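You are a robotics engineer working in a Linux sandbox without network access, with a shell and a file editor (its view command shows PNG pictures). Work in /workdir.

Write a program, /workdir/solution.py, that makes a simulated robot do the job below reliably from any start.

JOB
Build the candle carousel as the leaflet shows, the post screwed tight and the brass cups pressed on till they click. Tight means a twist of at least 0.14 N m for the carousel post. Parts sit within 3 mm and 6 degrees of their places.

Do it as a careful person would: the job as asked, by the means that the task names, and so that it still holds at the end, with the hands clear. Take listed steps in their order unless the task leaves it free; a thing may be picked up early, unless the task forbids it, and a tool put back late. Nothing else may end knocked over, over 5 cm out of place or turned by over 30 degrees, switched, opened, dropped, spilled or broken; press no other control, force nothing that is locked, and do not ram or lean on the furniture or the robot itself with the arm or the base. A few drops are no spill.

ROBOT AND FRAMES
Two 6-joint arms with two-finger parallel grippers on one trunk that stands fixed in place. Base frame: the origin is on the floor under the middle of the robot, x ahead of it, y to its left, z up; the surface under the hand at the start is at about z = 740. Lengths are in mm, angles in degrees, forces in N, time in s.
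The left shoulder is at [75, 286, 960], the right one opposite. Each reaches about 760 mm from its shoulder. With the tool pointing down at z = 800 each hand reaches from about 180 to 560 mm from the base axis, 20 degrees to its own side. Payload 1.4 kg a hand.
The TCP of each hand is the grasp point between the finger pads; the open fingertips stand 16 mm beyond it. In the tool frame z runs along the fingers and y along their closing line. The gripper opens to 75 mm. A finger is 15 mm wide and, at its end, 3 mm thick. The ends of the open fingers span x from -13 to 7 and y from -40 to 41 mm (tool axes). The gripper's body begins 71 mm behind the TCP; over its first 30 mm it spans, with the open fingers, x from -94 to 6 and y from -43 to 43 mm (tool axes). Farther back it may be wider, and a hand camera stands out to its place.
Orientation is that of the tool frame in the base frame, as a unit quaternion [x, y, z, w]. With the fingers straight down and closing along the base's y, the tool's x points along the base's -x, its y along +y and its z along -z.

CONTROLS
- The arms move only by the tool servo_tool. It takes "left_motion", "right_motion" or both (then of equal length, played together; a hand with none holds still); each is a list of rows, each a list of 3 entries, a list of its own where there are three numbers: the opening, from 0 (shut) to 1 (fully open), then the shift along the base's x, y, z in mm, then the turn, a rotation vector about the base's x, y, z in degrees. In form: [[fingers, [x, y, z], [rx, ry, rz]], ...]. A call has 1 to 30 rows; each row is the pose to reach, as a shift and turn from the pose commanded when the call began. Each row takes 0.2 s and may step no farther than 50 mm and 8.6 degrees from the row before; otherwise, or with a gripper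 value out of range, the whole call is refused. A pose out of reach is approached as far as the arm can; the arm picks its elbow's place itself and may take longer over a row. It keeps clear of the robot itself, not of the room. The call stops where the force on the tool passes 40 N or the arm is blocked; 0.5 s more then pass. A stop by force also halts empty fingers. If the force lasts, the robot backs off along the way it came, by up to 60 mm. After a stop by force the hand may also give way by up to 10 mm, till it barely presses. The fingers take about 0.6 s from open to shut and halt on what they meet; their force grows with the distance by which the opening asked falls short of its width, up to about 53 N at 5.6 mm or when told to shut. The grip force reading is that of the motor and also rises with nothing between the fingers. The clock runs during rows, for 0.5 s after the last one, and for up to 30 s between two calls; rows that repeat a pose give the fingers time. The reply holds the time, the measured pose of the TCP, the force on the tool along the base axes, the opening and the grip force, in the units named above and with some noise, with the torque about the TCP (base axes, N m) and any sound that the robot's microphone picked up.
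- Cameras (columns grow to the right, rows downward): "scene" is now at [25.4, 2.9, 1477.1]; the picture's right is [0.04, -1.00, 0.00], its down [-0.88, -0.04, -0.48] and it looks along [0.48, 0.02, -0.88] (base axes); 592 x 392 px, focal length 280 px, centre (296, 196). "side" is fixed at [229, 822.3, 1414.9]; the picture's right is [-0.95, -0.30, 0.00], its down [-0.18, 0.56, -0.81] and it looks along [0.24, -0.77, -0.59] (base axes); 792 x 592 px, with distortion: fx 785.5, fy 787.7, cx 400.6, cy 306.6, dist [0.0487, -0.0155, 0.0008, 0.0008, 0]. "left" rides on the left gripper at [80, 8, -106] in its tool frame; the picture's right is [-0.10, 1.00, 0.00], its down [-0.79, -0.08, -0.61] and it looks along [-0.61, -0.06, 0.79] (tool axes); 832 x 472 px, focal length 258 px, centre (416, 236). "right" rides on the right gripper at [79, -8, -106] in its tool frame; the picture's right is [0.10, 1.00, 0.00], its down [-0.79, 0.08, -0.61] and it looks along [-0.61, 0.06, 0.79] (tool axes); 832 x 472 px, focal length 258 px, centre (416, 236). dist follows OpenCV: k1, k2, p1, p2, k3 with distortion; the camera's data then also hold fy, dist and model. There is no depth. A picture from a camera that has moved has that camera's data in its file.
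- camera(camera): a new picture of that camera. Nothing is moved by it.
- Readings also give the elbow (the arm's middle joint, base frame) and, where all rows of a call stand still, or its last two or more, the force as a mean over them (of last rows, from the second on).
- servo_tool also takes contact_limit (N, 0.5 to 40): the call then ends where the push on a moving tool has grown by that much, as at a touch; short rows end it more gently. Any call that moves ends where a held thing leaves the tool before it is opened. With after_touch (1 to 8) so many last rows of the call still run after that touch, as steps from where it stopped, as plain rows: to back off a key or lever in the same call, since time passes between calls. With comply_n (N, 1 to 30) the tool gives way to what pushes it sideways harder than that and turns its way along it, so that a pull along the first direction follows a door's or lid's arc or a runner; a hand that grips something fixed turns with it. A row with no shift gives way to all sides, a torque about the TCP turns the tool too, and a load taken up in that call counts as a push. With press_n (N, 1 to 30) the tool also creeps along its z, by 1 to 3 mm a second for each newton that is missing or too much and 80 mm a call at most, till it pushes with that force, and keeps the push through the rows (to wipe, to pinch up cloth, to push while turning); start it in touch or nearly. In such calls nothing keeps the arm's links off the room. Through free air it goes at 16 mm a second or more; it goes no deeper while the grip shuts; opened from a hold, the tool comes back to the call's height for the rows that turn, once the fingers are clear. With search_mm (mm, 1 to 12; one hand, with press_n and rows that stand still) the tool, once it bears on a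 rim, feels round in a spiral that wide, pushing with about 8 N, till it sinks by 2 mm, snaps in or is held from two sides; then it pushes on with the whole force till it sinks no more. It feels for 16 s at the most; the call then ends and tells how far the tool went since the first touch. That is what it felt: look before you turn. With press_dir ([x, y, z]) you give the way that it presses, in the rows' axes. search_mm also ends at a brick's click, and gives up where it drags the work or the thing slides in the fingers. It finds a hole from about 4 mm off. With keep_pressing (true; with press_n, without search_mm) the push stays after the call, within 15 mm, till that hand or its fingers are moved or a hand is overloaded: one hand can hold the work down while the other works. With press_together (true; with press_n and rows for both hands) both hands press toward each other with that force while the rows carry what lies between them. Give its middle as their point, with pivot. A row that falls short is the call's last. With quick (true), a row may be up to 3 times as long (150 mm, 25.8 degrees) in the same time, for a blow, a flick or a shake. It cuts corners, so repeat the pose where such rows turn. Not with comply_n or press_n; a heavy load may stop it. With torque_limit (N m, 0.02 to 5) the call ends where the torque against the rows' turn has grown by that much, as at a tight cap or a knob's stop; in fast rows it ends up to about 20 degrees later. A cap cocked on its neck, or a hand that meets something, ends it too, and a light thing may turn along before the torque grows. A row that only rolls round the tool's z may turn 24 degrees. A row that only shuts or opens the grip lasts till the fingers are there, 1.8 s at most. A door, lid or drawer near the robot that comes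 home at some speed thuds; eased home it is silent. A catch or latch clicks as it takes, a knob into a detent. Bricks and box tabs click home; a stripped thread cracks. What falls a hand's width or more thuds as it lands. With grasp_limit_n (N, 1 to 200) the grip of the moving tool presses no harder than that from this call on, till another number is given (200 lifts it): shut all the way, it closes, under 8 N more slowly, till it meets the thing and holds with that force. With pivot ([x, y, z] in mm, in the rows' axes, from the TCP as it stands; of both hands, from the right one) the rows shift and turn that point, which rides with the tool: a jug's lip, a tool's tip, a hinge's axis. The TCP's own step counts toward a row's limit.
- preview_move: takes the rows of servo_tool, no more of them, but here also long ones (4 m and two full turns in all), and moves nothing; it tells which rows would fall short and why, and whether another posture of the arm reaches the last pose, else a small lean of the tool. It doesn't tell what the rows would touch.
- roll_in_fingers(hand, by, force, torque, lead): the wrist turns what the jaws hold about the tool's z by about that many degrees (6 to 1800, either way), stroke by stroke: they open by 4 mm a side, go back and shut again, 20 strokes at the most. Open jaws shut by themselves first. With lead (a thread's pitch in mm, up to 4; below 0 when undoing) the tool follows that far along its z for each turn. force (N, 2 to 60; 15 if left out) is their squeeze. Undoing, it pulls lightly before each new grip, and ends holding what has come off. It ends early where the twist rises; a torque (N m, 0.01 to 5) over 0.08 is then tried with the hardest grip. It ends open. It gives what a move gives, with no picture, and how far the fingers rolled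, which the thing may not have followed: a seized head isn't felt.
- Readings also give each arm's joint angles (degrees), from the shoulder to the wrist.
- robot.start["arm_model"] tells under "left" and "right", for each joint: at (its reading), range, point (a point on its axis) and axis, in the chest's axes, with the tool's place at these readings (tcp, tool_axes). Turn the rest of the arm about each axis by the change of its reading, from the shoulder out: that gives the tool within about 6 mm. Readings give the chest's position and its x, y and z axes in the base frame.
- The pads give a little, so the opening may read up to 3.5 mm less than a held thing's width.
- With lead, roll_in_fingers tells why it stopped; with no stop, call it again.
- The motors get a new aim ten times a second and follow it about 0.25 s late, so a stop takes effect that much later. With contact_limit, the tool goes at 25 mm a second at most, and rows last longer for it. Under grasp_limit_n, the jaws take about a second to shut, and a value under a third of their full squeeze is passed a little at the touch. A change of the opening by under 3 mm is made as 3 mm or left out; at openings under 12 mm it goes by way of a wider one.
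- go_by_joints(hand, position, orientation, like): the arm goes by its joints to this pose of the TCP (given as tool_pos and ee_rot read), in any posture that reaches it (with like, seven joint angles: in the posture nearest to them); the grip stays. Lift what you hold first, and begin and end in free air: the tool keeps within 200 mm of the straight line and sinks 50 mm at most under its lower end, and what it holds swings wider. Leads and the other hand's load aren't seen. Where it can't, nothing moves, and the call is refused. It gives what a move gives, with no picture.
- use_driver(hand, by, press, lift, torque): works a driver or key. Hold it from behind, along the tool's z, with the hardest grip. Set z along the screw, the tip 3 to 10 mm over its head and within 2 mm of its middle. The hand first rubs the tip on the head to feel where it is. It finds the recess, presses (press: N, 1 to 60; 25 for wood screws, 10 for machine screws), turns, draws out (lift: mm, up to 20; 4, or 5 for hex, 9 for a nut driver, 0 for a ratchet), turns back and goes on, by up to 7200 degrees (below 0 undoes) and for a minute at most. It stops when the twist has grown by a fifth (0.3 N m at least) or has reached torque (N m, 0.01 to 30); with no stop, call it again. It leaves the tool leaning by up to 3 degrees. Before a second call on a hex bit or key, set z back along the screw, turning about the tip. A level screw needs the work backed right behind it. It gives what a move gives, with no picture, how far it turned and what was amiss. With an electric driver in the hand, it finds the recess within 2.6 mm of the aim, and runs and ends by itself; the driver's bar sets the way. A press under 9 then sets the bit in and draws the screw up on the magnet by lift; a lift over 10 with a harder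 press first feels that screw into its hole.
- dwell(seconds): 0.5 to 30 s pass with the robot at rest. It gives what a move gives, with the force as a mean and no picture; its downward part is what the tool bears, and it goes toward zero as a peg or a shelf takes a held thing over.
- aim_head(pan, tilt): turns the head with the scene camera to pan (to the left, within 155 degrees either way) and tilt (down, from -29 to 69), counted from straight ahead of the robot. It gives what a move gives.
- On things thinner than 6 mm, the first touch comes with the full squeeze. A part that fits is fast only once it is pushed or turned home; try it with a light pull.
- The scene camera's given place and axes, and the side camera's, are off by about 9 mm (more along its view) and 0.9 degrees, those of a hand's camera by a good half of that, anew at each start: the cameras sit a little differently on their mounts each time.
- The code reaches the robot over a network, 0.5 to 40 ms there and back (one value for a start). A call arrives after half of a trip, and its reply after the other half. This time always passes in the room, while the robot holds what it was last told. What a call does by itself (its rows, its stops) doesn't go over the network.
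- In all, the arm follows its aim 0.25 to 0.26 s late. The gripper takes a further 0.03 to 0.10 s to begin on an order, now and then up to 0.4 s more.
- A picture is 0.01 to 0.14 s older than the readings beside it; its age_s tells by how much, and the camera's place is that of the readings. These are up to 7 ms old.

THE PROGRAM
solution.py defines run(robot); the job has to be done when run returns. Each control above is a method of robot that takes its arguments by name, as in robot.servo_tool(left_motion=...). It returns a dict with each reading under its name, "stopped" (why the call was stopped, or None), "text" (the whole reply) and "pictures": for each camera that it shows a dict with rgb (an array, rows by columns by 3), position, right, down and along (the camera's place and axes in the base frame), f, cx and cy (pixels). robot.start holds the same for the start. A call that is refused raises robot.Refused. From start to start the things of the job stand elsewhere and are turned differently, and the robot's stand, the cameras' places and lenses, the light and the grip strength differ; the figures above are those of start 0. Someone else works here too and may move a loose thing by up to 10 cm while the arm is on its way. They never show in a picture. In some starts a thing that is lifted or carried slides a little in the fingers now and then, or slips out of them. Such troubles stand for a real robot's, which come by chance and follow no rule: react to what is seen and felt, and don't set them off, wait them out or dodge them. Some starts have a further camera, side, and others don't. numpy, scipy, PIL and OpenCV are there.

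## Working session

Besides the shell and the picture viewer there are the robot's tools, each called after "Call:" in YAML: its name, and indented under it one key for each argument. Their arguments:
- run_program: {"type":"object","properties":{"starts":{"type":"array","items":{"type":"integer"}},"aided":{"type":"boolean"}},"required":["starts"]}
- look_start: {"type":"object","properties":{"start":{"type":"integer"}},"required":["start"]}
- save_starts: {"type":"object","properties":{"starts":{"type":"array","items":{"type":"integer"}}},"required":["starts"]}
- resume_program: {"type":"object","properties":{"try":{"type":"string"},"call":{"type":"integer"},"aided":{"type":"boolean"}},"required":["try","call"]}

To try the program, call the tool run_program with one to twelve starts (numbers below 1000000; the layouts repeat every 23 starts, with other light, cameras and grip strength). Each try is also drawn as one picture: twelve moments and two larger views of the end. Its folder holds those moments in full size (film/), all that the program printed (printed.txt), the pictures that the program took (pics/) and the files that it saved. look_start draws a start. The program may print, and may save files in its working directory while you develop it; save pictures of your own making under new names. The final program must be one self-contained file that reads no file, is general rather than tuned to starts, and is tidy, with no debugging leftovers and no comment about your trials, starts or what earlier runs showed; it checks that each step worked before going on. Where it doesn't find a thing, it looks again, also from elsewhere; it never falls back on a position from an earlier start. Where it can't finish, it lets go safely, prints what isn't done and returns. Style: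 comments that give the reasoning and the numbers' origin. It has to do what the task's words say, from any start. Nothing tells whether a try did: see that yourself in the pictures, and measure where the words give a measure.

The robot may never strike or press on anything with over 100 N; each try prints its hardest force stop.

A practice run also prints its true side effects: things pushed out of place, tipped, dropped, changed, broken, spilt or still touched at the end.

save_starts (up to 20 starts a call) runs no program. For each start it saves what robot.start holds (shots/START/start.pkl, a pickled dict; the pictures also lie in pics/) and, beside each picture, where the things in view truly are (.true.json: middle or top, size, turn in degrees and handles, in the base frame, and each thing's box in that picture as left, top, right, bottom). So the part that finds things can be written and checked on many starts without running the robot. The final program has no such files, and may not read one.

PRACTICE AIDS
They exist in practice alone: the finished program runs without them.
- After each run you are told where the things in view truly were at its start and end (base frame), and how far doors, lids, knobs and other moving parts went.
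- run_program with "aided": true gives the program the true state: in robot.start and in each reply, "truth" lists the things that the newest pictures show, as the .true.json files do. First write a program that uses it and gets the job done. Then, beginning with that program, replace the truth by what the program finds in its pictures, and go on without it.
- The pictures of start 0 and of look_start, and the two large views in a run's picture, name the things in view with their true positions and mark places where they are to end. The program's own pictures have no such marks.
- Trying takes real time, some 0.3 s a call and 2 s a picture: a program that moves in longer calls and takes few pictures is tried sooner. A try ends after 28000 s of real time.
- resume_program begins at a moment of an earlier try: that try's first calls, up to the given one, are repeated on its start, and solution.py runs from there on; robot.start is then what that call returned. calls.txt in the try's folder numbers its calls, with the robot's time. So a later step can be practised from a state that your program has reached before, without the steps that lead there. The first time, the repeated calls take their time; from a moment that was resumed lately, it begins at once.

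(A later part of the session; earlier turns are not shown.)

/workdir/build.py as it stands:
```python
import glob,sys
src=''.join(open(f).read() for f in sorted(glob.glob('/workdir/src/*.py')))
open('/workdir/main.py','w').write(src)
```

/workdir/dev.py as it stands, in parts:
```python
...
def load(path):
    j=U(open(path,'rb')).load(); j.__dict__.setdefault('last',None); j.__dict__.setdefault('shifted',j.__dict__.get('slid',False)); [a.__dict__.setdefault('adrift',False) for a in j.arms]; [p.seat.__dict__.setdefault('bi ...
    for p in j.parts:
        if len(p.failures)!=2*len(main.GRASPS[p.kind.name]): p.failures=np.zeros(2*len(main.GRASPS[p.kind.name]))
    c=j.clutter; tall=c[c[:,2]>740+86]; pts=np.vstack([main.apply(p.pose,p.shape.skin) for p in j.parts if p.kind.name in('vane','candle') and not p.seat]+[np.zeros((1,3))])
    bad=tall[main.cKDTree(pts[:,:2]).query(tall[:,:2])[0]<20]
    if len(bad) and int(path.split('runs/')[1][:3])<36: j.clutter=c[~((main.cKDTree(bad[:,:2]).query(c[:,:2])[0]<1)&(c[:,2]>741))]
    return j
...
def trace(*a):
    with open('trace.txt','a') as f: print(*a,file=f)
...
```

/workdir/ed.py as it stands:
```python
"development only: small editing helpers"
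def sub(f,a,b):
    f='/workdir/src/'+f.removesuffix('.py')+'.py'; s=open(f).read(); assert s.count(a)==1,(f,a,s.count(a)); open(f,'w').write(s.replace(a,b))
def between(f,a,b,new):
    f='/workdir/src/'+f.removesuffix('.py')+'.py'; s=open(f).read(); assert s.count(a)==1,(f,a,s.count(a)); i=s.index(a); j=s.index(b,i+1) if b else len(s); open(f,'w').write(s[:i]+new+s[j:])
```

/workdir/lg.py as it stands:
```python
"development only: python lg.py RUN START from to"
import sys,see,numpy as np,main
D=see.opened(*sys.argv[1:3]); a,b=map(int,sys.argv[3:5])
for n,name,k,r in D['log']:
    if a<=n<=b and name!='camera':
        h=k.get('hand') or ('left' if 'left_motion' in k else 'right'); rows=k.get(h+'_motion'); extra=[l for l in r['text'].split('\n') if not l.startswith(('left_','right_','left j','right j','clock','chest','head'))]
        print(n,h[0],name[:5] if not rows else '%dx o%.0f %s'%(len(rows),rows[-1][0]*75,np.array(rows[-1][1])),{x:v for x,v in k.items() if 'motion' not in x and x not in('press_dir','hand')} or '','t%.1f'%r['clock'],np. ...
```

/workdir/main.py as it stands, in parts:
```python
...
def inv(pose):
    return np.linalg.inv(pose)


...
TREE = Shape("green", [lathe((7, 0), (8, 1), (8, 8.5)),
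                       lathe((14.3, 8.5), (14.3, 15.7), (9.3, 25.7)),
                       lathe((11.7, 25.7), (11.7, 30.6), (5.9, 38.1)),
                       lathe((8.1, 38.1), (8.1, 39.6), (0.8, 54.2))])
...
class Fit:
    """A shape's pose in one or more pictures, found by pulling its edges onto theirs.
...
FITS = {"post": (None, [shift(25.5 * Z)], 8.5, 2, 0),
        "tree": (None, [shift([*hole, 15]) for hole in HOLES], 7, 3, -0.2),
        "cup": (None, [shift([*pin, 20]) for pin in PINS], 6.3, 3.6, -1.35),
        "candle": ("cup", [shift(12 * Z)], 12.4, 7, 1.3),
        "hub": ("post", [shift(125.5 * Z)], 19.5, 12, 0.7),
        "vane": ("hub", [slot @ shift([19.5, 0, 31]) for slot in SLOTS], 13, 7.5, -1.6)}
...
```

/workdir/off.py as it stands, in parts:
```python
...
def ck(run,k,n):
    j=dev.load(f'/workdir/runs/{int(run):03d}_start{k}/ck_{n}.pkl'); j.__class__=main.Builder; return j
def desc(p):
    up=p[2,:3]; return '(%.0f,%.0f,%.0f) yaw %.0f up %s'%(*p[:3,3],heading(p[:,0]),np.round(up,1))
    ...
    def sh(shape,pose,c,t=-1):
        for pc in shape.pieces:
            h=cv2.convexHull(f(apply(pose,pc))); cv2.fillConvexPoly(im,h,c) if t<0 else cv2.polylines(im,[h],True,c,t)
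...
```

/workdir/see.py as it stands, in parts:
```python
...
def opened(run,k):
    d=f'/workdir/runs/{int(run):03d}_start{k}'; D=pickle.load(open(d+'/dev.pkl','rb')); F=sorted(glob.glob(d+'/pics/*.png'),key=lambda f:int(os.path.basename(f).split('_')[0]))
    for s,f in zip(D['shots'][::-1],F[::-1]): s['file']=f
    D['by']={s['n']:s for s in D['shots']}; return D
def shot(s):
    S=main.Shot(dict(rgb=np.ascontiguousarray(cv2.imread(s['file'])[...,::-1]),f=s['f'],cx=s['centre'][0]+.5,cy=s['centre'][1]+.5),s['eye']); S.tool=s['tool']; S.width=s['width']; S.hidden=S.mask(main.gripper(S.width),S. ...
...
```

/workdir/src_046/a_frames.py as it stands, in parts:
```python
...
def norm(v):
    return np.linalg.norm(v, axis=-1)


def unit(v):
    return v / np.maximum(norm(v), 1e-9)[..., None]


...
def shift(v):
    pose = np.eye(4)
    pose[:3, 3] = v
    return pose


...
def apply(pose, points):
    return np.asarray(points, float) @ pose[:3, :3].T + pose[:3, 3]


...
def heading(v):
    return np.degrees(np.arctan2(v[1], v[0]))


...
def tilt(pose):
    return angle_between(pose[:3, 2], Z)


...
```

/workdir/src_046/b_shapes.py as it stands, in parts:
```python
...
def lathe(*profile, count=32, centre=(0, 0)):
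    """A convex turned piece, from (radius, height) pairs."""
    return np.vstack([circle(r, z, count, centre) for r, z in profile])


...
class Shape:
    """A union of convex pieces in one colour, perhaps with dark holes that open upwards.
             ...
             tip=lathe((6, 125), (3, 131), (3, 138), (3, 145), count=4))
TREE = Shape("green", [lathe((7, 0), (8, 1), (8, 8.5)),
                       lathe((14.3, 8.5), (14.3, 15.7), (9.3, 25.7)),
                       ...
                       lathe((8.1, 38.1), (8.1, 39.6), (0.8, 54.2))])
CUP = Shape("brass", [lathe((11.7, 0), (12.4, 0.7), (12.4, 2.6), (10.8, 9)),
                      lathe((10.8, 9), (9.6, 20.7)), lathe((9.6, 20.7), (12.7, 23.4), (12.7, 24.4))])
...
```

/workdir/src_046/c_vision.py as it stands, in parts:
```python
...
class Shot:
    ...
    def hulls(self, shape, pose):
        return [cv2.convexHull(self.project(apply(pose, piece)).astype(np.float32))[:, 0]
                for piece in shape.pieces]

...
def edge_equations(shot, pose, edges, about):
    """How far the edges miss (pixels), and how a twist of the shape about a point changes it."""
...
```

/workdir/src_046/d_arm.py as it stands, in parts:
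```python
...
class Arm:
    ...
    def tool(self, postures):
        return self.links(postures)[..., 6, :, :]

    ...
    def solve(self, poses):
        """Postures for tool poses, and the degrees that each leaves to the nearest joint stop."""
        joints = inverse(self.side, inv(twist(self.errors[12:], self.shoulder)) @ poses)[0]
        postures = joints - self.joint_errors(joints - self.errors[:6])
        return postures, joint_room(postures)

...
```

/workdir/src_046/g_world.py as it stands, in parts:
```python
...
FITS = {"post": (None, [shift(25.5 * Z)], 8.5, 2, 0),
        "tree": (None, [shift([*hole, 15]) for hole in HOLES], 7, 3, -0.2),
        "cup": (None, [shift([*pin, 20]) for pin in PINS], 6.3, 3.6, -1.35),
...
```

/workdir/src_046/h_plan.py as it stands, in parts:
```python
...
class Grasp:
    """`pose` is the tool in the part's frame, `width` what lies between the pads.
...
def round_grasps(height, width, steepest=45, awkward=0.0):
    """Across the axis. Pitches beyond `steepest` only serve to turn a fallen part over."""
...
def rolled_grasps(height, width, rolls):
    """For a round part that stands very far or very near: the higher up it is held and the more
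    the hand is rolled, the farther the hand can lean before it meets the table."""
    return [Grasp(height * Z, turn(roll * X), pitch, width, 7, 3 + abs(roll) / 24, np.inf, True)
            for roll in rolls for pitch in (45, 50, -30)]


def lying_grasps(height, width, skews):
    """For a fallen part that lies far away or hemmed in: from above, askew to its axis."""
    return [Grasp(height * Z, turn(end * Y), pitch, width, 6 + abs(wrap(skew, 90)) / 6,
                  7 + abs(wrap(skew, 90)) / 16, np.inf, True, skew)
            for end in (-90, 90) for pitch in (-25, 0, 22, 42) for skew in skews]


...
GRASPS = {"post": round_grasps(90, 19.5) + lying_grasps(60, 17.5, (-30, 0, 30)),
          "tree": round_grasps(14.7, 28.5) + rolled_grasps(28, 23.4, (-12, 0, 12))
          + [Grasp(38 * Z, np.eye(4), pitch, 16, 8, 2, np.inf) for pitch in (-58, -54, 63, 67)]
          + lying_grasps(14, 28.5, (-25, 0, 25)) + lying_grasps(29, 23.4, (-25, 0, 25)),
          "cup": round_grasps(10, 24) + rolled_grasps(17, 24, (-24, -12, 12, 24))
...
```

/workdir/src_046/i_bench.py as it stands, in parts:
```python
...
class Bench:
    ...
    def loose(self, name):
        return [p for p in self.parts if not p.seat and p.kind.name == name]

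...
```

View /workdir/v/a.png

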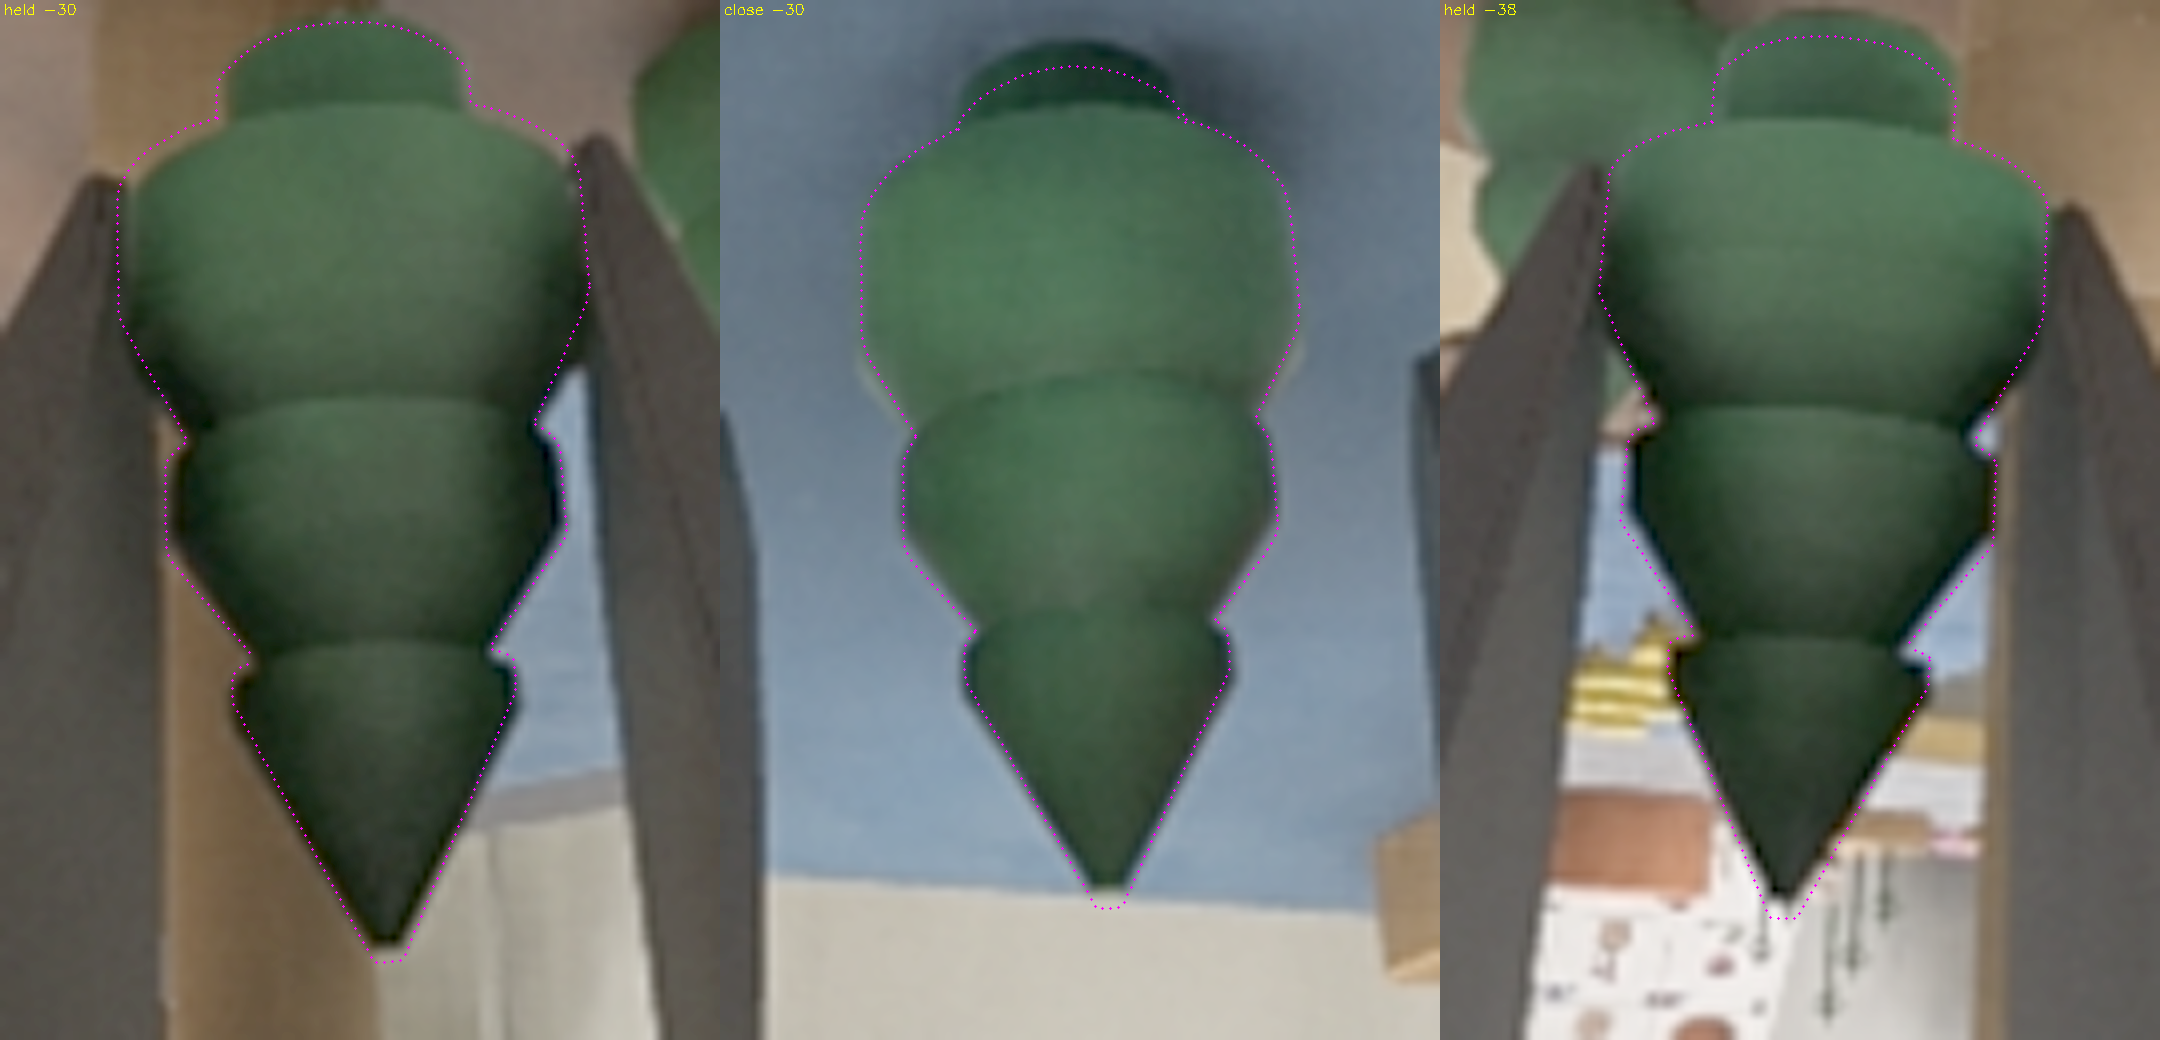

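```bash
cd /workdir; export OMP_NUM_THREADS=1 OPENBLAS_NUM_THREADS=1; cat > tm2.py <<'EOF'
from off import *
import see,sys,pickle,vw
V=pickle.load(open('tv.pkl','rb'))
def pitch(s,p): h=inv(s['tool'])@p; return heading([-h[2,2],h[0,2]])
side=[v for v in V if pitch(v[1],v[2])<-10 and tilt(v[2])<10]; rest=[v for v in V if pitch(v[1],v[2])>-10 and tilt(v[2])<10][::4]
D=see.opened(46,80); side+=[('close',D['by'][n],D['by'][n]['fits'][-1]['pose']) for n in (465,468)]
print(len(side),len(rest)); U=[(t,see.shot(s),p) for t,s,p in side+rest]
names='rt z1 r1 z2 r2 z3 r3 z4 r4 z5 r5 z6 r6'.split()
def make(x):
    rt,z1,r1,z2,r2,z3,r3,z4,r4,z5,r5,z6,r6=x
    return Shape('green',[lathe((rt-1,0),(rt,1),(rt,z1)),lathe((r1,z1),(r1,z2),(r2,z3)),lathe((r3,z3),(r3,z4),(r4,z5)),lathe((r5,z5),(r5,z6),(r6,56))])
x=np.array([8,10.3,14.4,17.5,9.3,27.5,11.7,32.4,5.9,39.9,8.1,41.4,.8]); x0=x.copy(); poses=[p for _,_,p in U]
def outline(S,shape,pose,uv,n):
    "signed distance of pixels to the union of hulls"
    d=[]
    for h in S.hulls(shape,pose):
        s=np.roll(h,-1,0)-h; o=unit(s[:,::-1]*[1,-1]); ok=norm(s)>1e-3; d.append((uv@o[ok].T-(h[ok]*o[ok]).sum(1)).max(1))
    return np.min(d,0)
for it in range(6):
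    shape=make(x); H=np.eye(13)/1.5**2; g=(x0-x)/1.5**2; sh=[]
    for i,(t,S,p) in enumerate(U):
        f=Fit([S],shape,p,[3,3,3,1.5,1.5,1],(4,3,2),start=poses[i]); poses[i]=f.pose; e=f.edges[0]; sh.append(f.share)
        m,J=edge_equations(S,f.pose,e,apply(f.pose,shape.middle)); w=e[3]/(1+(m/.7)**2)**2/.5*(3 if i<len(side) else 1)
        d0=outline(S,shape,f.pose,e[2],e[1]); K=np.array([-(outline(S,make(x+.1*np.eye(13)[k]),f.pose,e[2],e[1])-d0)/.1 for k in range(13)]).T
        A=J.T*w@J+np.diag(1/np.array([3,3,3,1.5,1.5,1])**2); B=J.T*w@K; H+=K.T*w@K-B.T@inv(A)@B; g+=-K.T@(w*m)
    x=x+np.linalg.solve(H,g); print(np.round(x,2).tolist(),np.mean(sh[:len(side)]),np.mean(sh[len(side):]))
print(np.sqrt(np.diag(inv(H))).round(2).tolist())
EOF
python tm2.py
```

```text
11 42
[7.83, 10.79, 14.16, 18.41, 9.11, 27.9, 11.68, 32.32, 5.34, 40.79, 8.21, 42.38, 0.6] 0.8624659548669862 0.8974446895083055
[7.69, 10.74, 14.07, 18.73, 9.06, 27.84, 11.68, 31.91, 5.49, 40.79, 8.25, 42.44, 0.51] 0.8991226859675545 0.9743178978792048
[7.68, 10.78, 14.08, 18.84, 9.05, 27.91, 11.72, 31.77, 5.56, 40.89, 8.27, 42.54, 0.56] 0.9003231352337898 0.974114836036091
[7.68, 10.8, 14.1, 18.91, 9.05, 27.97, 11.75, 31.77, 5.59, 40.97, 8.28, 42.63, 0.63] 0.9033857942533494 0.9791959358261463
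[7.68, 10.83, 14.11, 18.96, 9.05, 28.02, 11.76, 31.8, 5.6, 41.03, 8.29, 42.68, 0.66] 0.9088770814706643 0.9807829723300359
[7.68, 10.84, 14.11, 18.98, 9.04, 28.04, 11.76, 31.81, 5.6, 41.05, 8.3, 42.7, 0.68] 0.9118061043194733 0.9804172506255949
[0.04, 0.06, 0.04, 0.14, 0.11, 0.1, 0.04, 0.09, 0.07, 0.09, 0.03, 0.09, 0.06]
```

```bash
cd /workdir; export OMP_NUM_THREADS=1 OPENBLAS_NUM_THREADS=1; cat > e.py <<'EOF'
from ed import *
between('b_shapes','TREE = Shape(','CUP = Shape(','''TREE = Shape("green", [lathe((6.8, 0), (7.8, 1), (7.8, 10.8)),
                       lathe((14.2, 10.8), (14.2, 19), (9, 28)),
                       lathe((11.8, 28), (11.8, 31.8), (5.6, 41)),
                       lathe((8.3, 41), (8.3, 42.7), (0.7, 56))])
''')
sub('h_plan','round_grasps(14.7, 28.5) + rolled_grasps(28, 23.4,','round_grasps(15.5, 28.5) + rolled_grasps(29.5, 23.4,')
sub('h_plan','Grasp(38 * Z,','Grasp(40.5 * Z,')
sub('h_plan','lying_grasps(14, 28.5, (-25, 0, 25)) + lying_grasps(29, 23.4,','lying_grasps(16, 28.5, (-25, 0, 25)) + lying_grasps(31, 23.4,')
EOF
python e.py; python build.py; cat > t.py <<'EOF'
from off import *
import see,sys,re
R=[]
for run,ks in ((45,range(46,56)),(46,(79,80,58,59,60,63,65,66,67,68))):
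  for k in ks:
    D=see.opened(run,k); L=[l for l in open(f'runs/{int(run):03d}_start{k}/trace.txt')]; ns=[int(l.split()[0]) for l in L]+[10**6]
    for l,a,b in zip(L,ns,ns[1:]):
        w=l.split()
        if w[1]!='tree' or '=' not in w[4]: continue
        A=[s for s in D['shots'] if a<s['n']<=b and s['tag']=='as_planned']; O=[s for s in D['shots'] if a<s['n']<=b and s['tag']=='observe']
        if len(A)<2 or not O: continue
        p=A[0]['fits'][0]['prior']
        for s in A: f=Fit([see.shot(s)],TREE,p,[3,3,1.5,.3,.3,4],(6,4,3,2)); p=f.pose
        old=max(A[-1]['fits'],key=lambda f:f['share'])['pose']; d=(p-old)[:3,3]
        g=inv(O[0]['tool'])@O[0]['fits'][0]['prior']; dd=g[:3,:3]@old[:3,:3].T@d; g=shift(dd*[1,0,1])@g
        out=[]
        for s in (O[0],O[-1]):
            S=see.shot(s); n=Fit([S],TREE,S.tool@g,[.8,.5,.8,.7,2,.7],(5,3,2,2),axes=S.tool); wd=Fit([S],TREE,S.tool@g,[3,.5,4,1,6,1],start=n.pose,axes=S.tool)
            B=max([f for f in s['fits'] if f['shape']=='BASE'],key=lambda f:f['share'])['pose']; seat=min((B@h for h in FITS['tree'][1]),key=lambda q:norm((q-n.pose)[:2,3]))
            m=(n.pose-seat)[:3,3]; h=unit((seat-S.eye)[:2,3]); out.append((n.share,wd.share,(wd.pose-n.pose)[2,3],m[:2]@h,m[2]))
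        print(k,a,w[3],d,'%.2f'%f.share,'%.2f %.2f dz %.1f'%out[0][:3],'end along %.1f z %.1f'%out[1][3:],'TROUBLE'*('TROUBLE' in l))
        if 'TROUBLE' not in l: R.append([*out[0][:3],*out[1][3:]])
print(np.median(R,0).round(2).tolist(),np.std(R,0).round(2).tolist())
EOF
python t.py
```

```text
46 138 3 [-0.3 -0.2 -1.8] 0.99 0.94 0.94 dz 0.4 end along -0.8 z -0.6 
46 162 3 [ 0.1  0.2 -2.1] 0.98 0.95 0.95 dz 0.6 end along -0.1 z -1.3 
46 185 2 [-0.3 -0.3 -1.1] 0.90 0.86 0.86 dz -0.9 end along 0.4 z 0.8 
46 225 3 [-0.3  0.2 -1.9] 1.00 1.00 0.98 dz 0.4 end along -0.8 z -1.6 
47 165 3 [-0.3 -0.  -2.1] 1.00 0.98 0.98 dz 0.4 end along -0.7 z -1.0 
47 186 2 [-0.3 -0.1 -1.9] 0.95 0.73 0.93 dz 3.6 end along -0.1 z 1.2 
47 212 3 [-0.2 -0.1 -2. ] 0.95 1.00 1.00 dz 0.1 end along -0.5 z -0.1 
47 238 6 [-0.1  0.  -2.3] 1.00 1.00 1.00 dz -0.0 end along -1.0 z -1.3 
48 146 3 [-0.3 -0.1 -2.1] 0.96 0.98 0.98 dz 0.5 end along 0.2 z 0.4 
48 168 3 [-0.2 -0.3 -1.8] 0.92 0.98 0.98 dz 0.0 end along -0.3 z -1.7 
48 194 3 [-0.2  0.3 -1.7] 0.97 0.98 0.98 dz -1.1 end along -0.3 z 0.4 
48 220 2 [ 0.1 -0.4 -1.1] 0.90 0.90 0.96 dz 3.4 end along -2.1 z 13.5 TROUBLE
48 370 3 [-0.1  0.  -2.4] 0.97 0.98 0.98 dz 0.1 end along 0.3 z -1.0 
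49 150 3 [-0.2 -0.  -2.2] 0.96 1.00 1.00 dz 0.5 end along -0.6 z -0.8 
49 173 3 [-0.  -0.  -2.5] 0.95 1.00 1.00 dz 0.7 end along -0.2 z 0.2 
49 200 3 [-0.1 -0.1 -2.2] 0.96 1.00 1.00 dz 0.6 end along 0.0 z -1.0 
49 227 2 [-0.1 -0.4 -1.1] 0.88 0.92 0.98 dz 1.1 end along -0.3 z -1.0 
50 205 3 [-0.2  0.1 -2.1] 0.98 1.00 1.00 dz 0.6 end along -0.7 z -0.3 
50 245 3 [-0.2  0.2 -2.1] 0.92 0.98 1.00 dz 0.8 end along -0.8 z -0.4 
50 283 3 [-0.2  0.2 -2.1] 0.94 0.95 0.95 dz 0.5 end along -0.5 z 0.4 
50 326 3 [-0.2  0.1 -2.1] 0.96 1.00 1.00 dz 0.6 end along -0.5 z -0.9 
51 234 3 [-0.2  0.  -2.1] 0.95 0.97 0.97 dz 0.3 end along -0.1 z -0.9 
51 259 3 [-0.3 -0.  -2. ] 0.98 1.00 1.00 dz 0.3 end along -0.6 z -0.8 
51 279 3 [-0.  -0.  -2.5] 0.95 1.00 1.00 dz 0.7 end along 0.1 z 0.4 
51 318 3 [-0.2  0.2 -2. ] 0.96 0.98 1.00 dz 0.3 end along -0.4 z -0.8 
52 171 3 [-0.3  0.1 -2.1] 0.97 1.00 1.00 dz 0.2 end along -0.3 z 0.4 
52 199 3 [-0.1 -0.4 -2. ] 0.93 0.98 1.00 dz 0.7 end along -0.1 z -0.7 
52 224 3 [-0.1  0.2 -2.3] 0.94 0.98 1.00 dz 0.6 end along -0.5 z -0.1 
52 263 3 [-0.2 -0.2 -2.3] 0.96 1.00 1.00 dz 0.8 end along -0.6 z -0.0 
53 169 3 [ 0.3  0.  -2. ] 0.96 0.98 1.00 dz 1.7 end along -0.3 z -2.1 
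53 213 3 [-0.2  0.3 -1.9] 0.96 1.00 1.00 dz 0.8 end along -0.8 z -1.2 
53 253 3 [-0.2  0.1 -2.3] 0.97 0.96 0.98 dz 0.9 end along -0.2 z -1.6 
53 278 7 [-0.1  0.  -2.4] 1.00 0.90 0.90 dz -0.1 end along -1.7 z 0.2 
54 149 3 [-0.1 -0.  -2.4] 1.00 0.98 0.98 dz 0.5 end along -0.3 z 0.4 
54 172 3 [-0.2  0.1 -2.2] 0.99 1.00 1.00 dz 0.6 end along -0.2 z -0.4 
54 199 3 [-0.1 -0.1 -2.4] 0.93 1.00 1.00 dz 0.0 end along -0.3 z -1.1 
54 240 2 [-0.4 -0.  -0.9] 0.84 0.96 0.92 dz 1.9 end along -0.1 z 0.2 
55 168 3 [-0.1  0.3 -2. ] 0.96 0.98 0.98 dz 1.0 end along -0.4 z 0.6 
55 199 3 [-0.2 -0.1 -2.1] 0.99 0.98 1.00 dz 0.6 end along -0.9 z -1.0 
55 223 3 [ 0.1 -0.  -2.8] 0.95 0.97 0.98 dz 0.9 end along -0.4 z -1.8 
55 263 3 [-0.1  0.2 -2.1] 0.99 1.00 1.00 dz 0.2 end along -0.3 z -0.5 
79 180 3 [-0.2  0.3 -2.1] 0.95 1.00 1.00 dz 0.4 end along -0.8 z -0.8 
79 202 3 [-0.1  0.  -2.3] 0.95 0.98 1.00 dz 0.6 end along -0.5 z -0.8 
79 283 2 [-0.2  0.2 -1.9] 0.92 0.92 0.94 dz 2.2 end along -0.3 z 1.1 
79 325 3 [-0.1  0.  -2.3] 0.98 1.00 1.00 dz 0.3 end along -0.9 z -0.3 
80 201 3 [-0.3 -0.1 -2.1] 0.99 0.98 0.97 dz 0.8 end along -0.5 z -1.1 
80 224 3 [-0.2  0.1 -2.2] 0.99 0.88 0.88 dz 0.4 end along -0.6 z 0.5 
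80 250 3 [-0.2 -0.2 -2.1] 0.95 1.00 1.00 dz 0.8 end along -0.9 z -0.1 
80 293 2 [-0.3 -0.1 -1.5] 0.84 0.96 0.98 dz 1.3 end along 0.0 z 42.6 
80 311 2 [-0.3 -0.2 -1.2] 0.92 0.88 0.94 dz 1.7 end along -0.2 z 12.9 TROUBLE
80 462 7 [ 0.  -0.  -2.4] 0.99 0.87 0.84 dz -0.1 end along 3.1 z 18.2 TROUBLE
58 199 2 [-0.3 -0.2 -1.8] 0.94 0.94 0.96 dz 1.8 end along -0.5 z 16.5 TROUBLE
58 357 3 [-0.1  0.1 -2.3] 0.99 1.00 0.98 dz 0.4 end along -1.4 z 0.5 
58 393 3 [-0.1  0.1 -2.3] 0.99 1.00 1.00 dz 0.1 end along -0.8 z 0.2 
58 437 3 [-0.1  0.  -2.5] 0.91 1.00 0.98 dz 0.3 end along -0.7 z -0.5 
58 480 3 [-0.1  0.1 -2.2] 0.97 1.00 1.00 dz 0.4 end along -1.1 z -0.1 
59 165 3 [-0.3 -0.2 -2. ] 0.96 1.00 1.00 dz 0.7 end along -0.4 z -0.1 
59 186 3 [-0.1  0.  -2.5] 0.99 1.00 1.00 dz 1.0 end along -1.1 z -1.6 
59 210 3 [ 0.3 -0.6 -1.5] 0.84 1.00 1.00 dz 0.5 end along -0.3 z -0.7 
59 251 3 [-0.4  0.1 -1.8] 0.97 1.00 1.00 dz 0.9 end along 2.7 z 12.8 TROUBLE
59 402 2 [-0.5  0.   0.3] 0.81 0.78 0.91 dz 3.0 end along -0.5 z 0.0 
60 161 3 [-0.2  0.  -2.2] 0.99 1.00 1.00 dz 0.1 end along -0.6 z -0.4 
60 183 2 [-0.2 -0.2 -1.6] 0.92 0.88 0.84 dz 1.3 end along -0.5 z -1.7 
60 247 7 [-0.2  0.  -2.3] 0.51 0.91 0.90 dz -0.1 end along -0.8 z 39.8 
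60 266 3 [-0.1  0.1 -2.4] 0.99 1.00 1.00 dz 0.1 end along 0.0 z -0.6 
60 305 2 [-0.5 -0.2 -1.2] 0.88 1.00 0.98 dz 1.1 end along 0.4 z -1.8 
63 200 3 [-0.1 -0.  -2.4] 0.95 1.00 1.00 dz 0.2 end along -1.2 z -0.6 
63 242 3 [-0.1  0.1 -2.3] 1.00 1.00 1.00 dz 0.4 end along -0.0 z -0.8 
63 287 3 [-0.1  0.1 -2.3] 0.94 1.00 1.00 dz 0.0 end along -0.2 z -0.2 
63 330 2 [-0.2 -0.3 -1.5] 0.96 1.00 1.00 dz 1.1 end along 0.0 z -1.5 
65 172 3 [-0.2 -0.  -2.2] 0.95 1.00 1.00 dz 0.4 end along -0.6 z -0.3 
65 199 3 [-0.2  0.1 -2.2] 0.95 1.00 1.00 dz 0.5 end along -1.0 z 0.2 
65 222 3 [-0.1 -0.3 -2. ] 0.95 1.00 1.00 dz 0.2 end along -0.5 z 0.2 
65 252 2 [-0.2  0.3 -1.1] 0.87 0.96 0.98 dz 0.6 end along -0.3 z -0.9 
66 163 3 [-0.   0.  -2.5] 0.95 0.96 0.98 dz 0.6 end along -0.3 z 0.0 
66 191 3 [ 0.1  0.5 -1.6] 0.97 0.98 0.98 dz 0.0 end along -0.1 z 0.2 
66 214 3 [-0.1  0.2 -2.1] 0.99 1.00 1.00 dz 0.4 end along 0.0 z -0.1 
66 238 2 [-0.1 -0.3 -1.7] 0.93 0.96 0.96 dz 1.3 end along 0.1 z -1.9 
67 192 3 [-0.2  0.  -2.3] 1.00 1.00 1.00 dz 0.0 end along -1.0 z 0.0 
67 217 2 [-0.1 -0.4 -1.6] 0.93 0.88 0.90 dz 1.8 end along 0.0 z 0.2 
67 257 3 [-0.3  0.4 -1.5] 0.95 1.00 1.00 dz 0.5 end along -0.8 z -0.4 
67 298 3 [-0.4  0.5 -1.2] 0.96 0.94 0.96 dz 0.1 end along -0.2 z 1.5 
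68 145 3 [-0.1 -0.  -2.4] 0.94 0.97 1.00 dz 0.8 end along -0.7 z -1.0 
68 169 3 [-0.   0.  -2.5] 0.98 1.00 1.00 dz 0.5 end along -0.1 z -0.7 
68 188 3 [-0.1  0.4 -1.8] 0.94 0.96 1.00 dz 1.0 end along -0.3 z -0.2 
68 267 3 [-0.4  0.2 -1.7] 0.95 1.00 1.00 dz 0.7 end along 1.6 z 22.6 
68 335 2 [-0.2 -0.4 -1.1] 0.92 0.92 0.92 dz 1.1 end along -0.6 z -1.5 
[0.99, 1.0, 0.52, -0.4, -0.39] [0.05, 0.04, 0.67, 0.45, 6.91]
```

```bash
cd /workdir; export OMP_NUM_THREADS=1 OPENBLAS_NUM_THREADS=1; cat > e.py <<'EOF'
from ed import *
sub('h_plan','round_grasps(15.5, 28.5) + rolled_grasps(29.5, 23.4,','round_grasps(16.5, 28.5) + rolled_grasps(30, 23.4,')
sub('g_world','7, 3, -0.2),','5.6, 2.2, -0.4),')
EOF
python e.py; python build.py; for a in "58 165" "60 213" "68 215"; do set -- $a; grep -E "^($2|$(( $2 + 34 ))) " runs/046_start$1/trace.txt | cut -c1-300; python lg.py 46 $1 $(( $2 - 6 )) $(( $2 + 6 )); python see.py 46 $1 | awk -v a=$2 '$1>=a-3 && $1<a+8'; done; sed -n '/^161/,/^289/p' runs/046_start60/trace.txt | cut -c1-300; python see.py 46 58 167 60:215 68:217 h=200 z=1.3
```

```text
165 tree l 3 =2.7 3s w42.7 TROUBLE a tree is not where it was
199 stock [450.9 150.9] po0 tr4 cu4 ca4 hu1 va6 []
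199 tree l 2 =4.3 7s w28.1 -1.4,-3.5,44.6' -2.0,-0.5,41.2' -0.5,0.7,15.3' [ 0.7,-0.4,4.4 0.8,0.1,3.5 0.6,-0.3,3.2 0.8,0.2,3.4' 0.5,-0.9,3.7 0.6,-0.7,3.3 0.6,-0.9,4.0 0.8,0.3,3.3' 1.6,0.8,3.0 0.5,0.5,3.0 0.6,0.6,2.8 0.2,0.8,3.3' ] 0.2,0.8,3.3 1.0,0.7,3.5 0.1,0.9,20.8' 2.5,-0.6,20.6' [ 0.1,-0.5,5.6 0.
159 l 4x o0 [-18.7   9.  -33. ]  t310.6 [452.  153.1 861.8] F [ 2.6 -0.3 13.7] Mz -0.01 w 18.6 
160 l 30x o0 [-4.  -0.8  0.3] {'torque_limit': 0.25} t316.2 [450.7 150.7 863. ] F [ 0.7 -0.9 -1. ] Mz 0.0 w 18.6 stopped in row 18 (left hand): the torque grew by the amount asked; the commanded pose is now the measured one
161 l 1x o0 [ 2.5 -1.  -0.4]  t316.9 [451.2 150.6 862.8] F [-4.   1.8 -0.3] Mz 0.05 w 18.6 
162 l 2x o45 [0. 0. 0.] {'grasp_limit_n': 200} t318.0 [451.5 150.7 863. ] F [-1.4  0.6  0.5] Mz 0.01 w 44.6 
163 l 13x o45 [-0.9  1.7  0.3]  t321.2 [450.7 151.7 861.2] F [-0.9  1.2  0.1] Mz 0.01 w 44.6 
165 l 8x o75 [ 0.3  0.5 60.1]  t323.5 [450.2 151.8 918.2] F [-2.4  0.5 -2.2] Mz 0.02 w 74.5 
166 l 30x o42 [-101.3 -235.6   18. ]  t333.4 [350.4 -81.  937.6] F [ 2.5 -5.1  2.4] Mz 0.07 w 42.7 
167 l 5x o42 [  3.4 -16.5 -92.3]  t335.0 [ 354.3 -101.4  850.1] F [ 1.2 -2.1  0.4] Mz -0.04 w 42.7 
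169 l 3x o42 [ 1.6 -0.6  6.2]  t336.3 [ 355.5 -100.8  855. ] F [-0.7  1.7 -0.3] Mz 0.01 w 42.7 
170 l 1x o42 [-0.   0.1  0. ]  t337.0 [ 355.8 -101.1  855.7] F [-0.1  1.5  1. ] Mz 0.02 w 42.7 
171 l 23x o42 [-104.8  491.1  115. ]  t342.2 [250.5 391.3 967.9] F [1.2 0.3 0.4] Mz 0.01 w 42.7 
164 l thread_left BASE 0.94/431 [ 0.8  0.6 -0.4 -0.1  0.   0.7] BASE 0.94/431 [ 0.8  0.6 -0.4 -0.1  0.   0.7] POST 0.92/155 [ 0.  -0.2 -0.3 -0.3 -0.   0. ]
168 l as_planned TREE 0.00/57 [ 0.  0.  0. -0.  0.  0.] TREE 0.00/54 [ 0.  0.  0. -0.  0.  0.]
213 tree r 2 =5.1 6s w42.5 TROUBLE a tree is not where it was
247 stock [444.5  49. ] po0 tr2 cu4 ca4 hu1 va6 [('tree', 96)]
247 tree r 7 =9.6 33s w27.5 1.4,-0.6,42.0'
208 l 3x o0 [ 0.1  0.3 -4.7]  t390.2 [403.4  83.9 779.8] F [-0.2  2.3  2.4] Mz 0.0 w 27.9 
210 l 1x o0 [0.5 0.7 1.5]  t391.2 [403.8  84.4 779.8] F [-2.8  1.6  0.6] Mz -0.02 w 27.9 
211 l 2x o38 [0. 0. 0.] {'grasp_limit_n': 200} t392.4 [403.5  84.  779.7] F [ 1.4 -0.1  0.3] Mz -0.01 w 38.1 
212 l 5x o38 [ 0.4 -0.  39.8]  t393.9 [401.6  85.4 813.9] F [-1.1  0.5 -0.4] Mz 0.0 w 38.1 
214 l 17x o38 [-171.8  344.9  167.5]  t402.0 [230.4 427.5 983.2] F [1.6 1.  0.5] Mz 0.0 w 38.1 
215 r 13x o42 [  97.1  232.4 -134.7]  t405.2 [ 329.2 -199.4  848.4] F [-0.2 -0.4  0.9] Mz 0.0 w 42.5 
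217 r 1x o42 [ 0.6 -1.1  3. ]  t406.0 [ 329.4 -199.7  848.7] F [ 0.3  0.  -0.4] Mz -0.04 w 42.5 
218 r 4x o42 [ 0.4 -0.1 29.9]  t407.4 [ 327.1 -199.7  875.2] F [-2.8 -2.1  0.4] Mz 0.0 w 42.5 
219 r 12x o42 [ -80.  -191.1   87.2]  t410.3 [ 248.  -390.2  964.1] F [1.5 0.  0.1] Mz 0.0 w 42.5 
213 l install BASE 0.90/622 [ 0.7  0.8  0.5 -0.   0.1  0.2] TREE 0.83/70 [ 0.3  0.6 -0.8  1.  -0.6 -0.1]
216 r as_planned TREE 0.00/51 [ 0.  0.  0.  0.  0. -0.] TREE 0.00/57 [ 0.  0.  0. -0.  0.  0.]
215 tree r 6 >7.5 6s w42.9 TROUBLE a tree is not where it was
249 stock [407.2 -24. ] po0 tr1 cu4 ca4 hu1 va6 []
249 tree r 6 >7.7 6s w27.7
209 l 3x o0 [-1.4 -1.2 -2.3]  t400.3 [366.5 -69.7 785.6] F [-1.   0.6 -0.8] Mz -0.02 w 28.1 
210 l 3x o0 [ 1.   0.3 -3.4]  t401.5 [367.  -69.4 783.6] F [0.2 0.4 0.3] Mz -0.02 w 28.1 
212 l 1x o0 [1.5 0.7 2.8]  t402.4 [367.3 -69.2 783.4] F [ 3.  -4.3  0.2] Mz 0.04 w 28.1 
213 l 2x o38 [0. 0. 0.] {'grasp_limit_n': 200} t403.5 [367.9 -69.5 784.5] F [-1.1  1.4 -0.5] Mz -0.02 w 38.0 
214 l 5x o38 [ 0.5 -0.3 40. ]  t405.1 [369.  -69.9 822.2] F [0.  0.1 0.2] Mz -0.02 w 38.0 
216 l 22x o38 [-139.6  499.1  156.8]  t414.0 [228.9 428.7 981. ] F [1.1 0.7 0.8] Mz -0.01 w 38.0 
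217 r 18x o42 [ 379.1  352.6 -133.1]  t418.3 [609.7 -75.9 851.6] F [3.1 0.9 0.8] Mz 0.02 w 42.9 
219 r 1x o42 [-0.   2.3  2.1]  t419.3 [609.5 -74.9 850.7] F [-7.5 -2.4 -0.4] Mz 0.04 w 42.9 
220 r 4x o42 [ 0.  -0.6 29.9]  t420.7 [610.4 -76.  882. ] F [-3.8 -1.3 -0.8] Mz 0.0 w 42.9 
221 r 18x o42 [-360.7 -313.8   83.3]  t424.9 [ 249.2 -388.1  963.6] F [ 1.9 -0.7  1. ] Mz 0.01 w 42.9 
215 l install BASE 0.87/521 [0.4 1.2 0.4 0.1 0.1 0.4] TREE 0.91/69 [ 0.  -0.1  0.3 -0.1  0.1  0.1]
218 r as_planned TREE 0.00/85 [ 0.  0.  0.  0. -0.  0.] TREE 0.00/92 [ 0.  0.  0. -0.  0. -0.]
161 tree l 3 =3.0 5s w27.9 -0.9,-3.3,45.2' -3.0,-2.4,42.6' 1.2,-0.3,18.4' [ -1.4,0.6,5.6 -0.2,0.4,4.4 0.1,0.6,1.1 0.5,0.6,1.6' ] 0.5,0.6,1.6 0.5,0.6,1.6 0.5,0.6,1.6 chk [0.5 0.1 0.3] 0.87
183 tree l 2 =5.1 6s w27.9 1.1,3.3,48.1' -0.4,0.4,46.3' 1.2,-0.5,16.4' [ -0.3,-0.2,4.4 0.2,0.2,4.4 -0.1,-0.3,4.6 -0.3,-0.2,4.6' 0.4,0.1,4.5 0.9,0.6,4.4 0.3,0.2,2.7 -0.3,-0.1,3.1' 0.1,0.1,-0.6 -0.2,-0.0,-0.2' ] -0.2,-0.0,-0.2 -0.2,-0.0,-0.2 -0.2,-0.0,-0.2 chk [-0.8  1.  -0.6] 0.83
213 tree r 2 =5.1 6s w42.5 TROUBLE a tree is not where it was
247 stock [444.5  49. ] po0 tr2 cu4 ca4 hu1 va6 [('tree', 96)]
247 tree r 7 =9.6 33s w27.5 1.4,-0.6,42.0'
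266 tree l 3 =5.0 8s w27.7 -5.4,-0.6,43.5' -4.4,-0.3,41.6' 1.1,-1.4,16.8' [ -0.4,-1.6,4.3 0.4,0.5,2.1 0.1,0.0,1.7' ] 0.1,0.0,1.7 0.1,0.0,1.7 0.1,0.0,1.7 chk [ 0.4  0.5 -0. ] 0.84
289 tree r 32 >9.9 28s w15.8Traceback (most recent call last):
  File "/workdir/see.py", line 26, in <module>
    s=opened(A[0],k)['by'][int(a)]; last={f['shape']:f for f in s['fits']}; h=int(o.get('h',90))
      ~~~~~~~~~~~~~~~~~~~~^^^^^^^^
KeyError: 167
```

View /workdir/v/a.png

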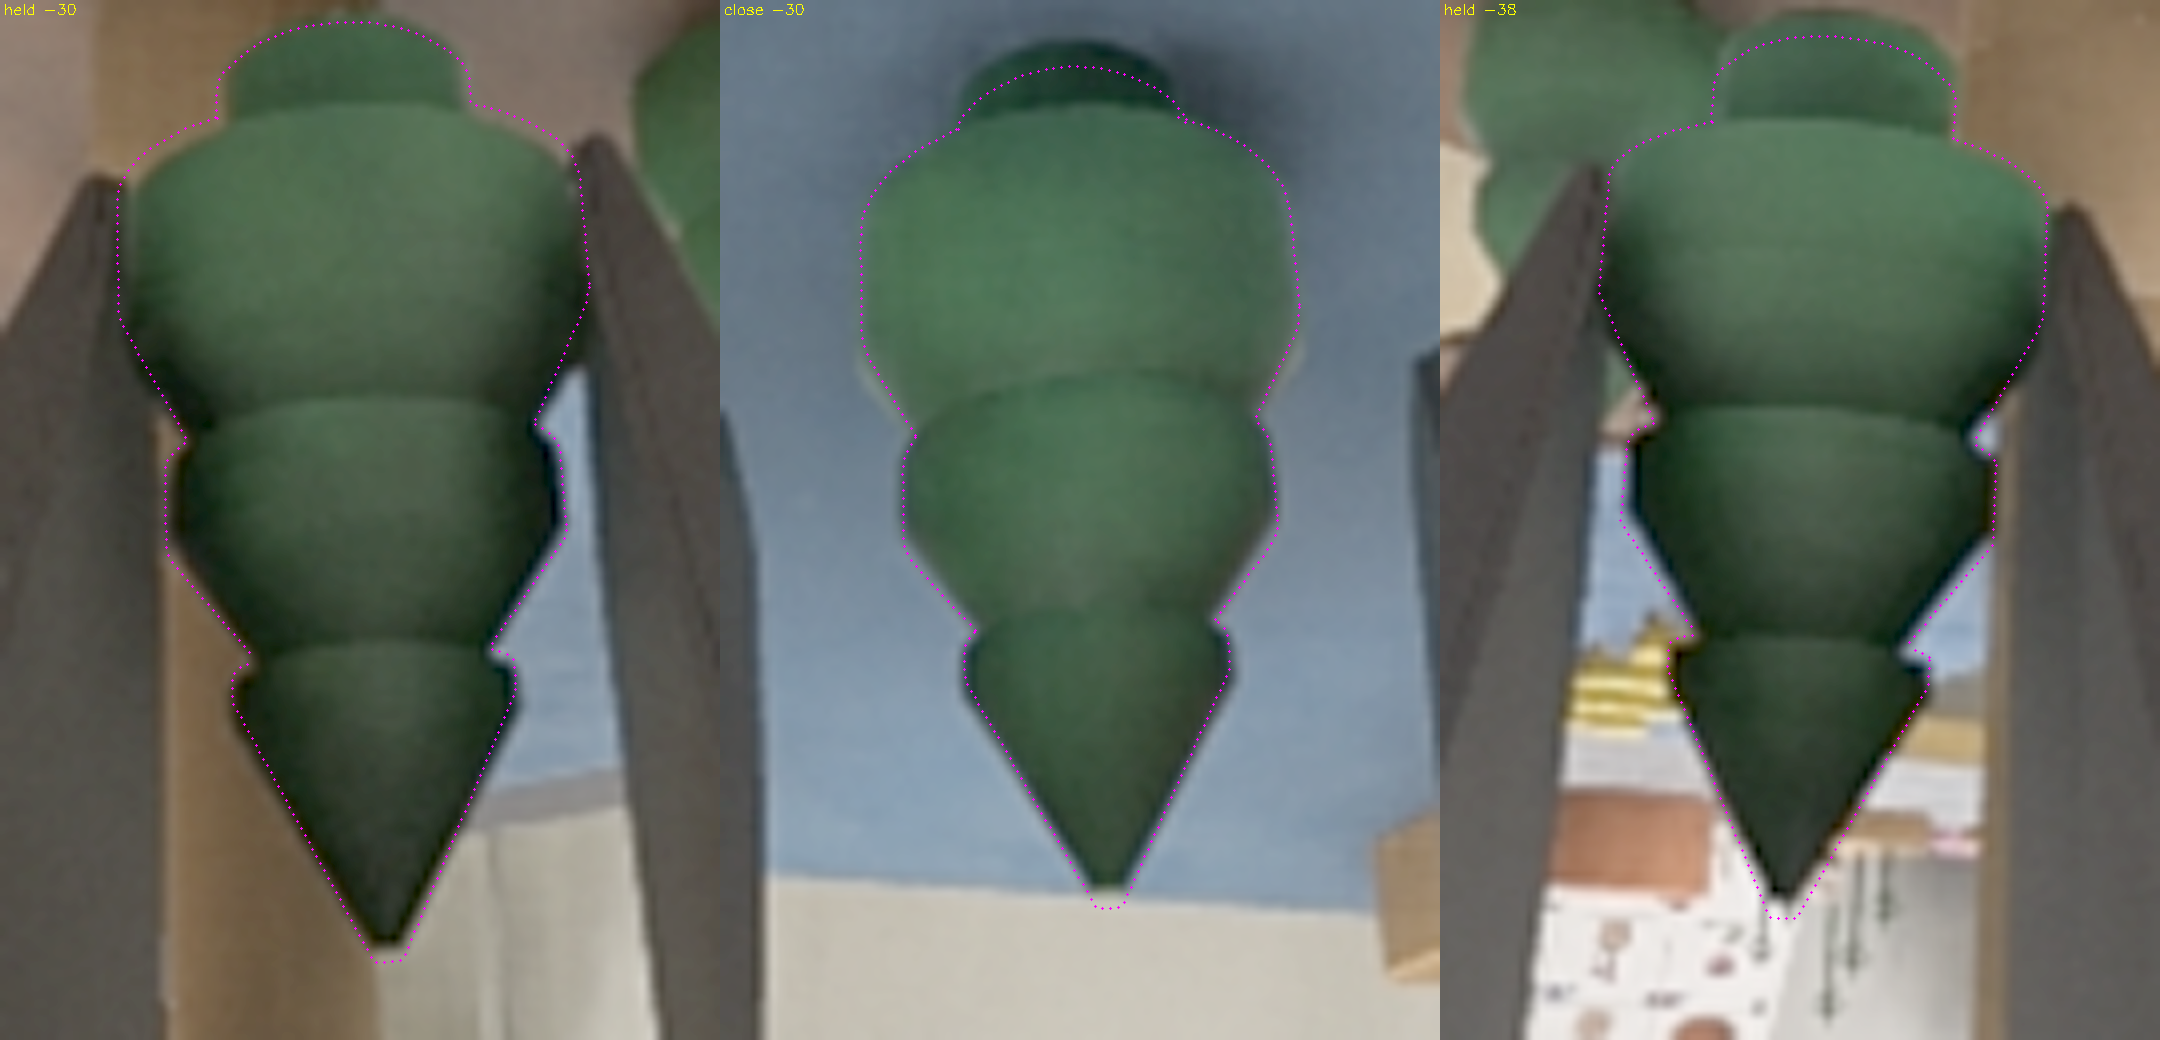

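```bash
cd /workdir; export OMP_NUM_THREADS=1 OPENBLAS_NUM_THREADS=1; python see.py 46 58 168 60:216 68:218 h=236 z=1 c=3; cat off.py | head -40; python - <<'EOF'
from off import *
for k,a,b in ((58,165,199),(60,213,247),(68,215,249)):
    for n in (a,b):
        j=ck(46,k,n); print(k,n,[desc(p.pose) for p in j.loose('tree')])
EOF
```

```text
"development only: offline look at checkpoints"
import dev,main,numpy as np,glob,time
from main import *
def ck(run,k,n):
    j=dev.load(f'/workdir/runs/{int(run):03d}_start{k}/ck_{n}.pkl'); j.__class__=main.Builder; return j
def desc(p):
    up=p[2,:3]; return '(%.0f,%.0f,%.0f) yaw %.0f up %s'%(*p[:3,3],heading(p[:,0]),np.round(up,1))
def plot(j,extra=(),path='v/a.png',scale=1.3):
    "top view: x up, y left"
    W,H=int(1300*scale),int(640*scale); im=np.full((H,W,3),60,np.uint8); f=lambda p:np.int32(np.c_[(650-np.atleast_2d(p)[:,1])*scale,(780-np.atleast_2d(p)[:,0])*scale])
    if j.bare is not None:
        for q in f(CORNER+CELL*np.argwhere(j.bare)): cv2.circle(im,tuple(q),3,(110,90,70),-1)
    c=j.clutter[j.clutter[:,2].argsort()]
    for p,q in zip(c,f(c)): v=int(min(255,90+(p[2]-740)*1.5)); cv2.circle(im,tuple(q),3,(v,v,v),-1)
    cv2.circle(im,tuple(f(j.base[:3,3])[0]),int(100*scale),(40,70,120),-1)
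    col=dict(post=(120,170,220),tree=(0,200,0),cup=(0,220,255),candle=(0,0,255),hub=(60,60,220),vane=(170,230,250))
    def sh(shape,pose,c,t=-1):
        for pc in shape.pieces:
            h=cv2.convexHull(f(apply(pose,pc))); cv2.fillConvexPoly(im,h,c) if t<0 else cv2.polylines(im,[h],True,c,t)
    for p in j.parts: sh(p.shape,p.pose,col[p.kind.name])
    for shape,pose,c in extra: sh(shape,pose,c,1)
    if path: cv2.imwrite(path,im)
    return im
def first(k):
    "the newest first-look checkpoint of a layout"
    f=sorted(g for g in glob.glob(f'/workdir/runs/*_start{k}/ck_50.pkl'))[-1]; j=dev.load(f); j.__class__=main.Builder
    for a in j.arms: a.reading=forward(a.side,view_posture(a,PARKED))
    return j
58 165 ['(352,-104,740) yaw 7 up [-0. -0.  1.]', '(298,-191,740) yaw -0 up [-0.  0.  1.]', '(445,-92,740) yaw 5 up [ 0. -0.  1.]', '(455,-160,739) yaw -2 up [ 0. -0.  1.]']
58 199 ['(337,-156,740) yaw -0 up [0. 0. 1.]', '(297,-191,740) yaw 1 up [-0. -0.  1.]', '(446,-93,740) yaw 2 up [0. 0. 1.]', '(455,-160,740) yaw -1 up [0. 0. 1.]']
60 213 ['(325,-195,740) yaw 2 up [0. 0. 1.]', '(643,-124,740) yaw 2 up [-0.  0.  1.]']
60 247 ['(643,-124,740) yaw 1 up [-0. -0.  1.]', '(415,-249,755) yaw 162 up [ 1.   0.  -0.1]']
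68 215 ['(612,-80,740) yaw 3 up [-0.  0.  1.]']
68 249 ['(586,-36,740) yaw 1 up [ 0. -0.  1.]']
```

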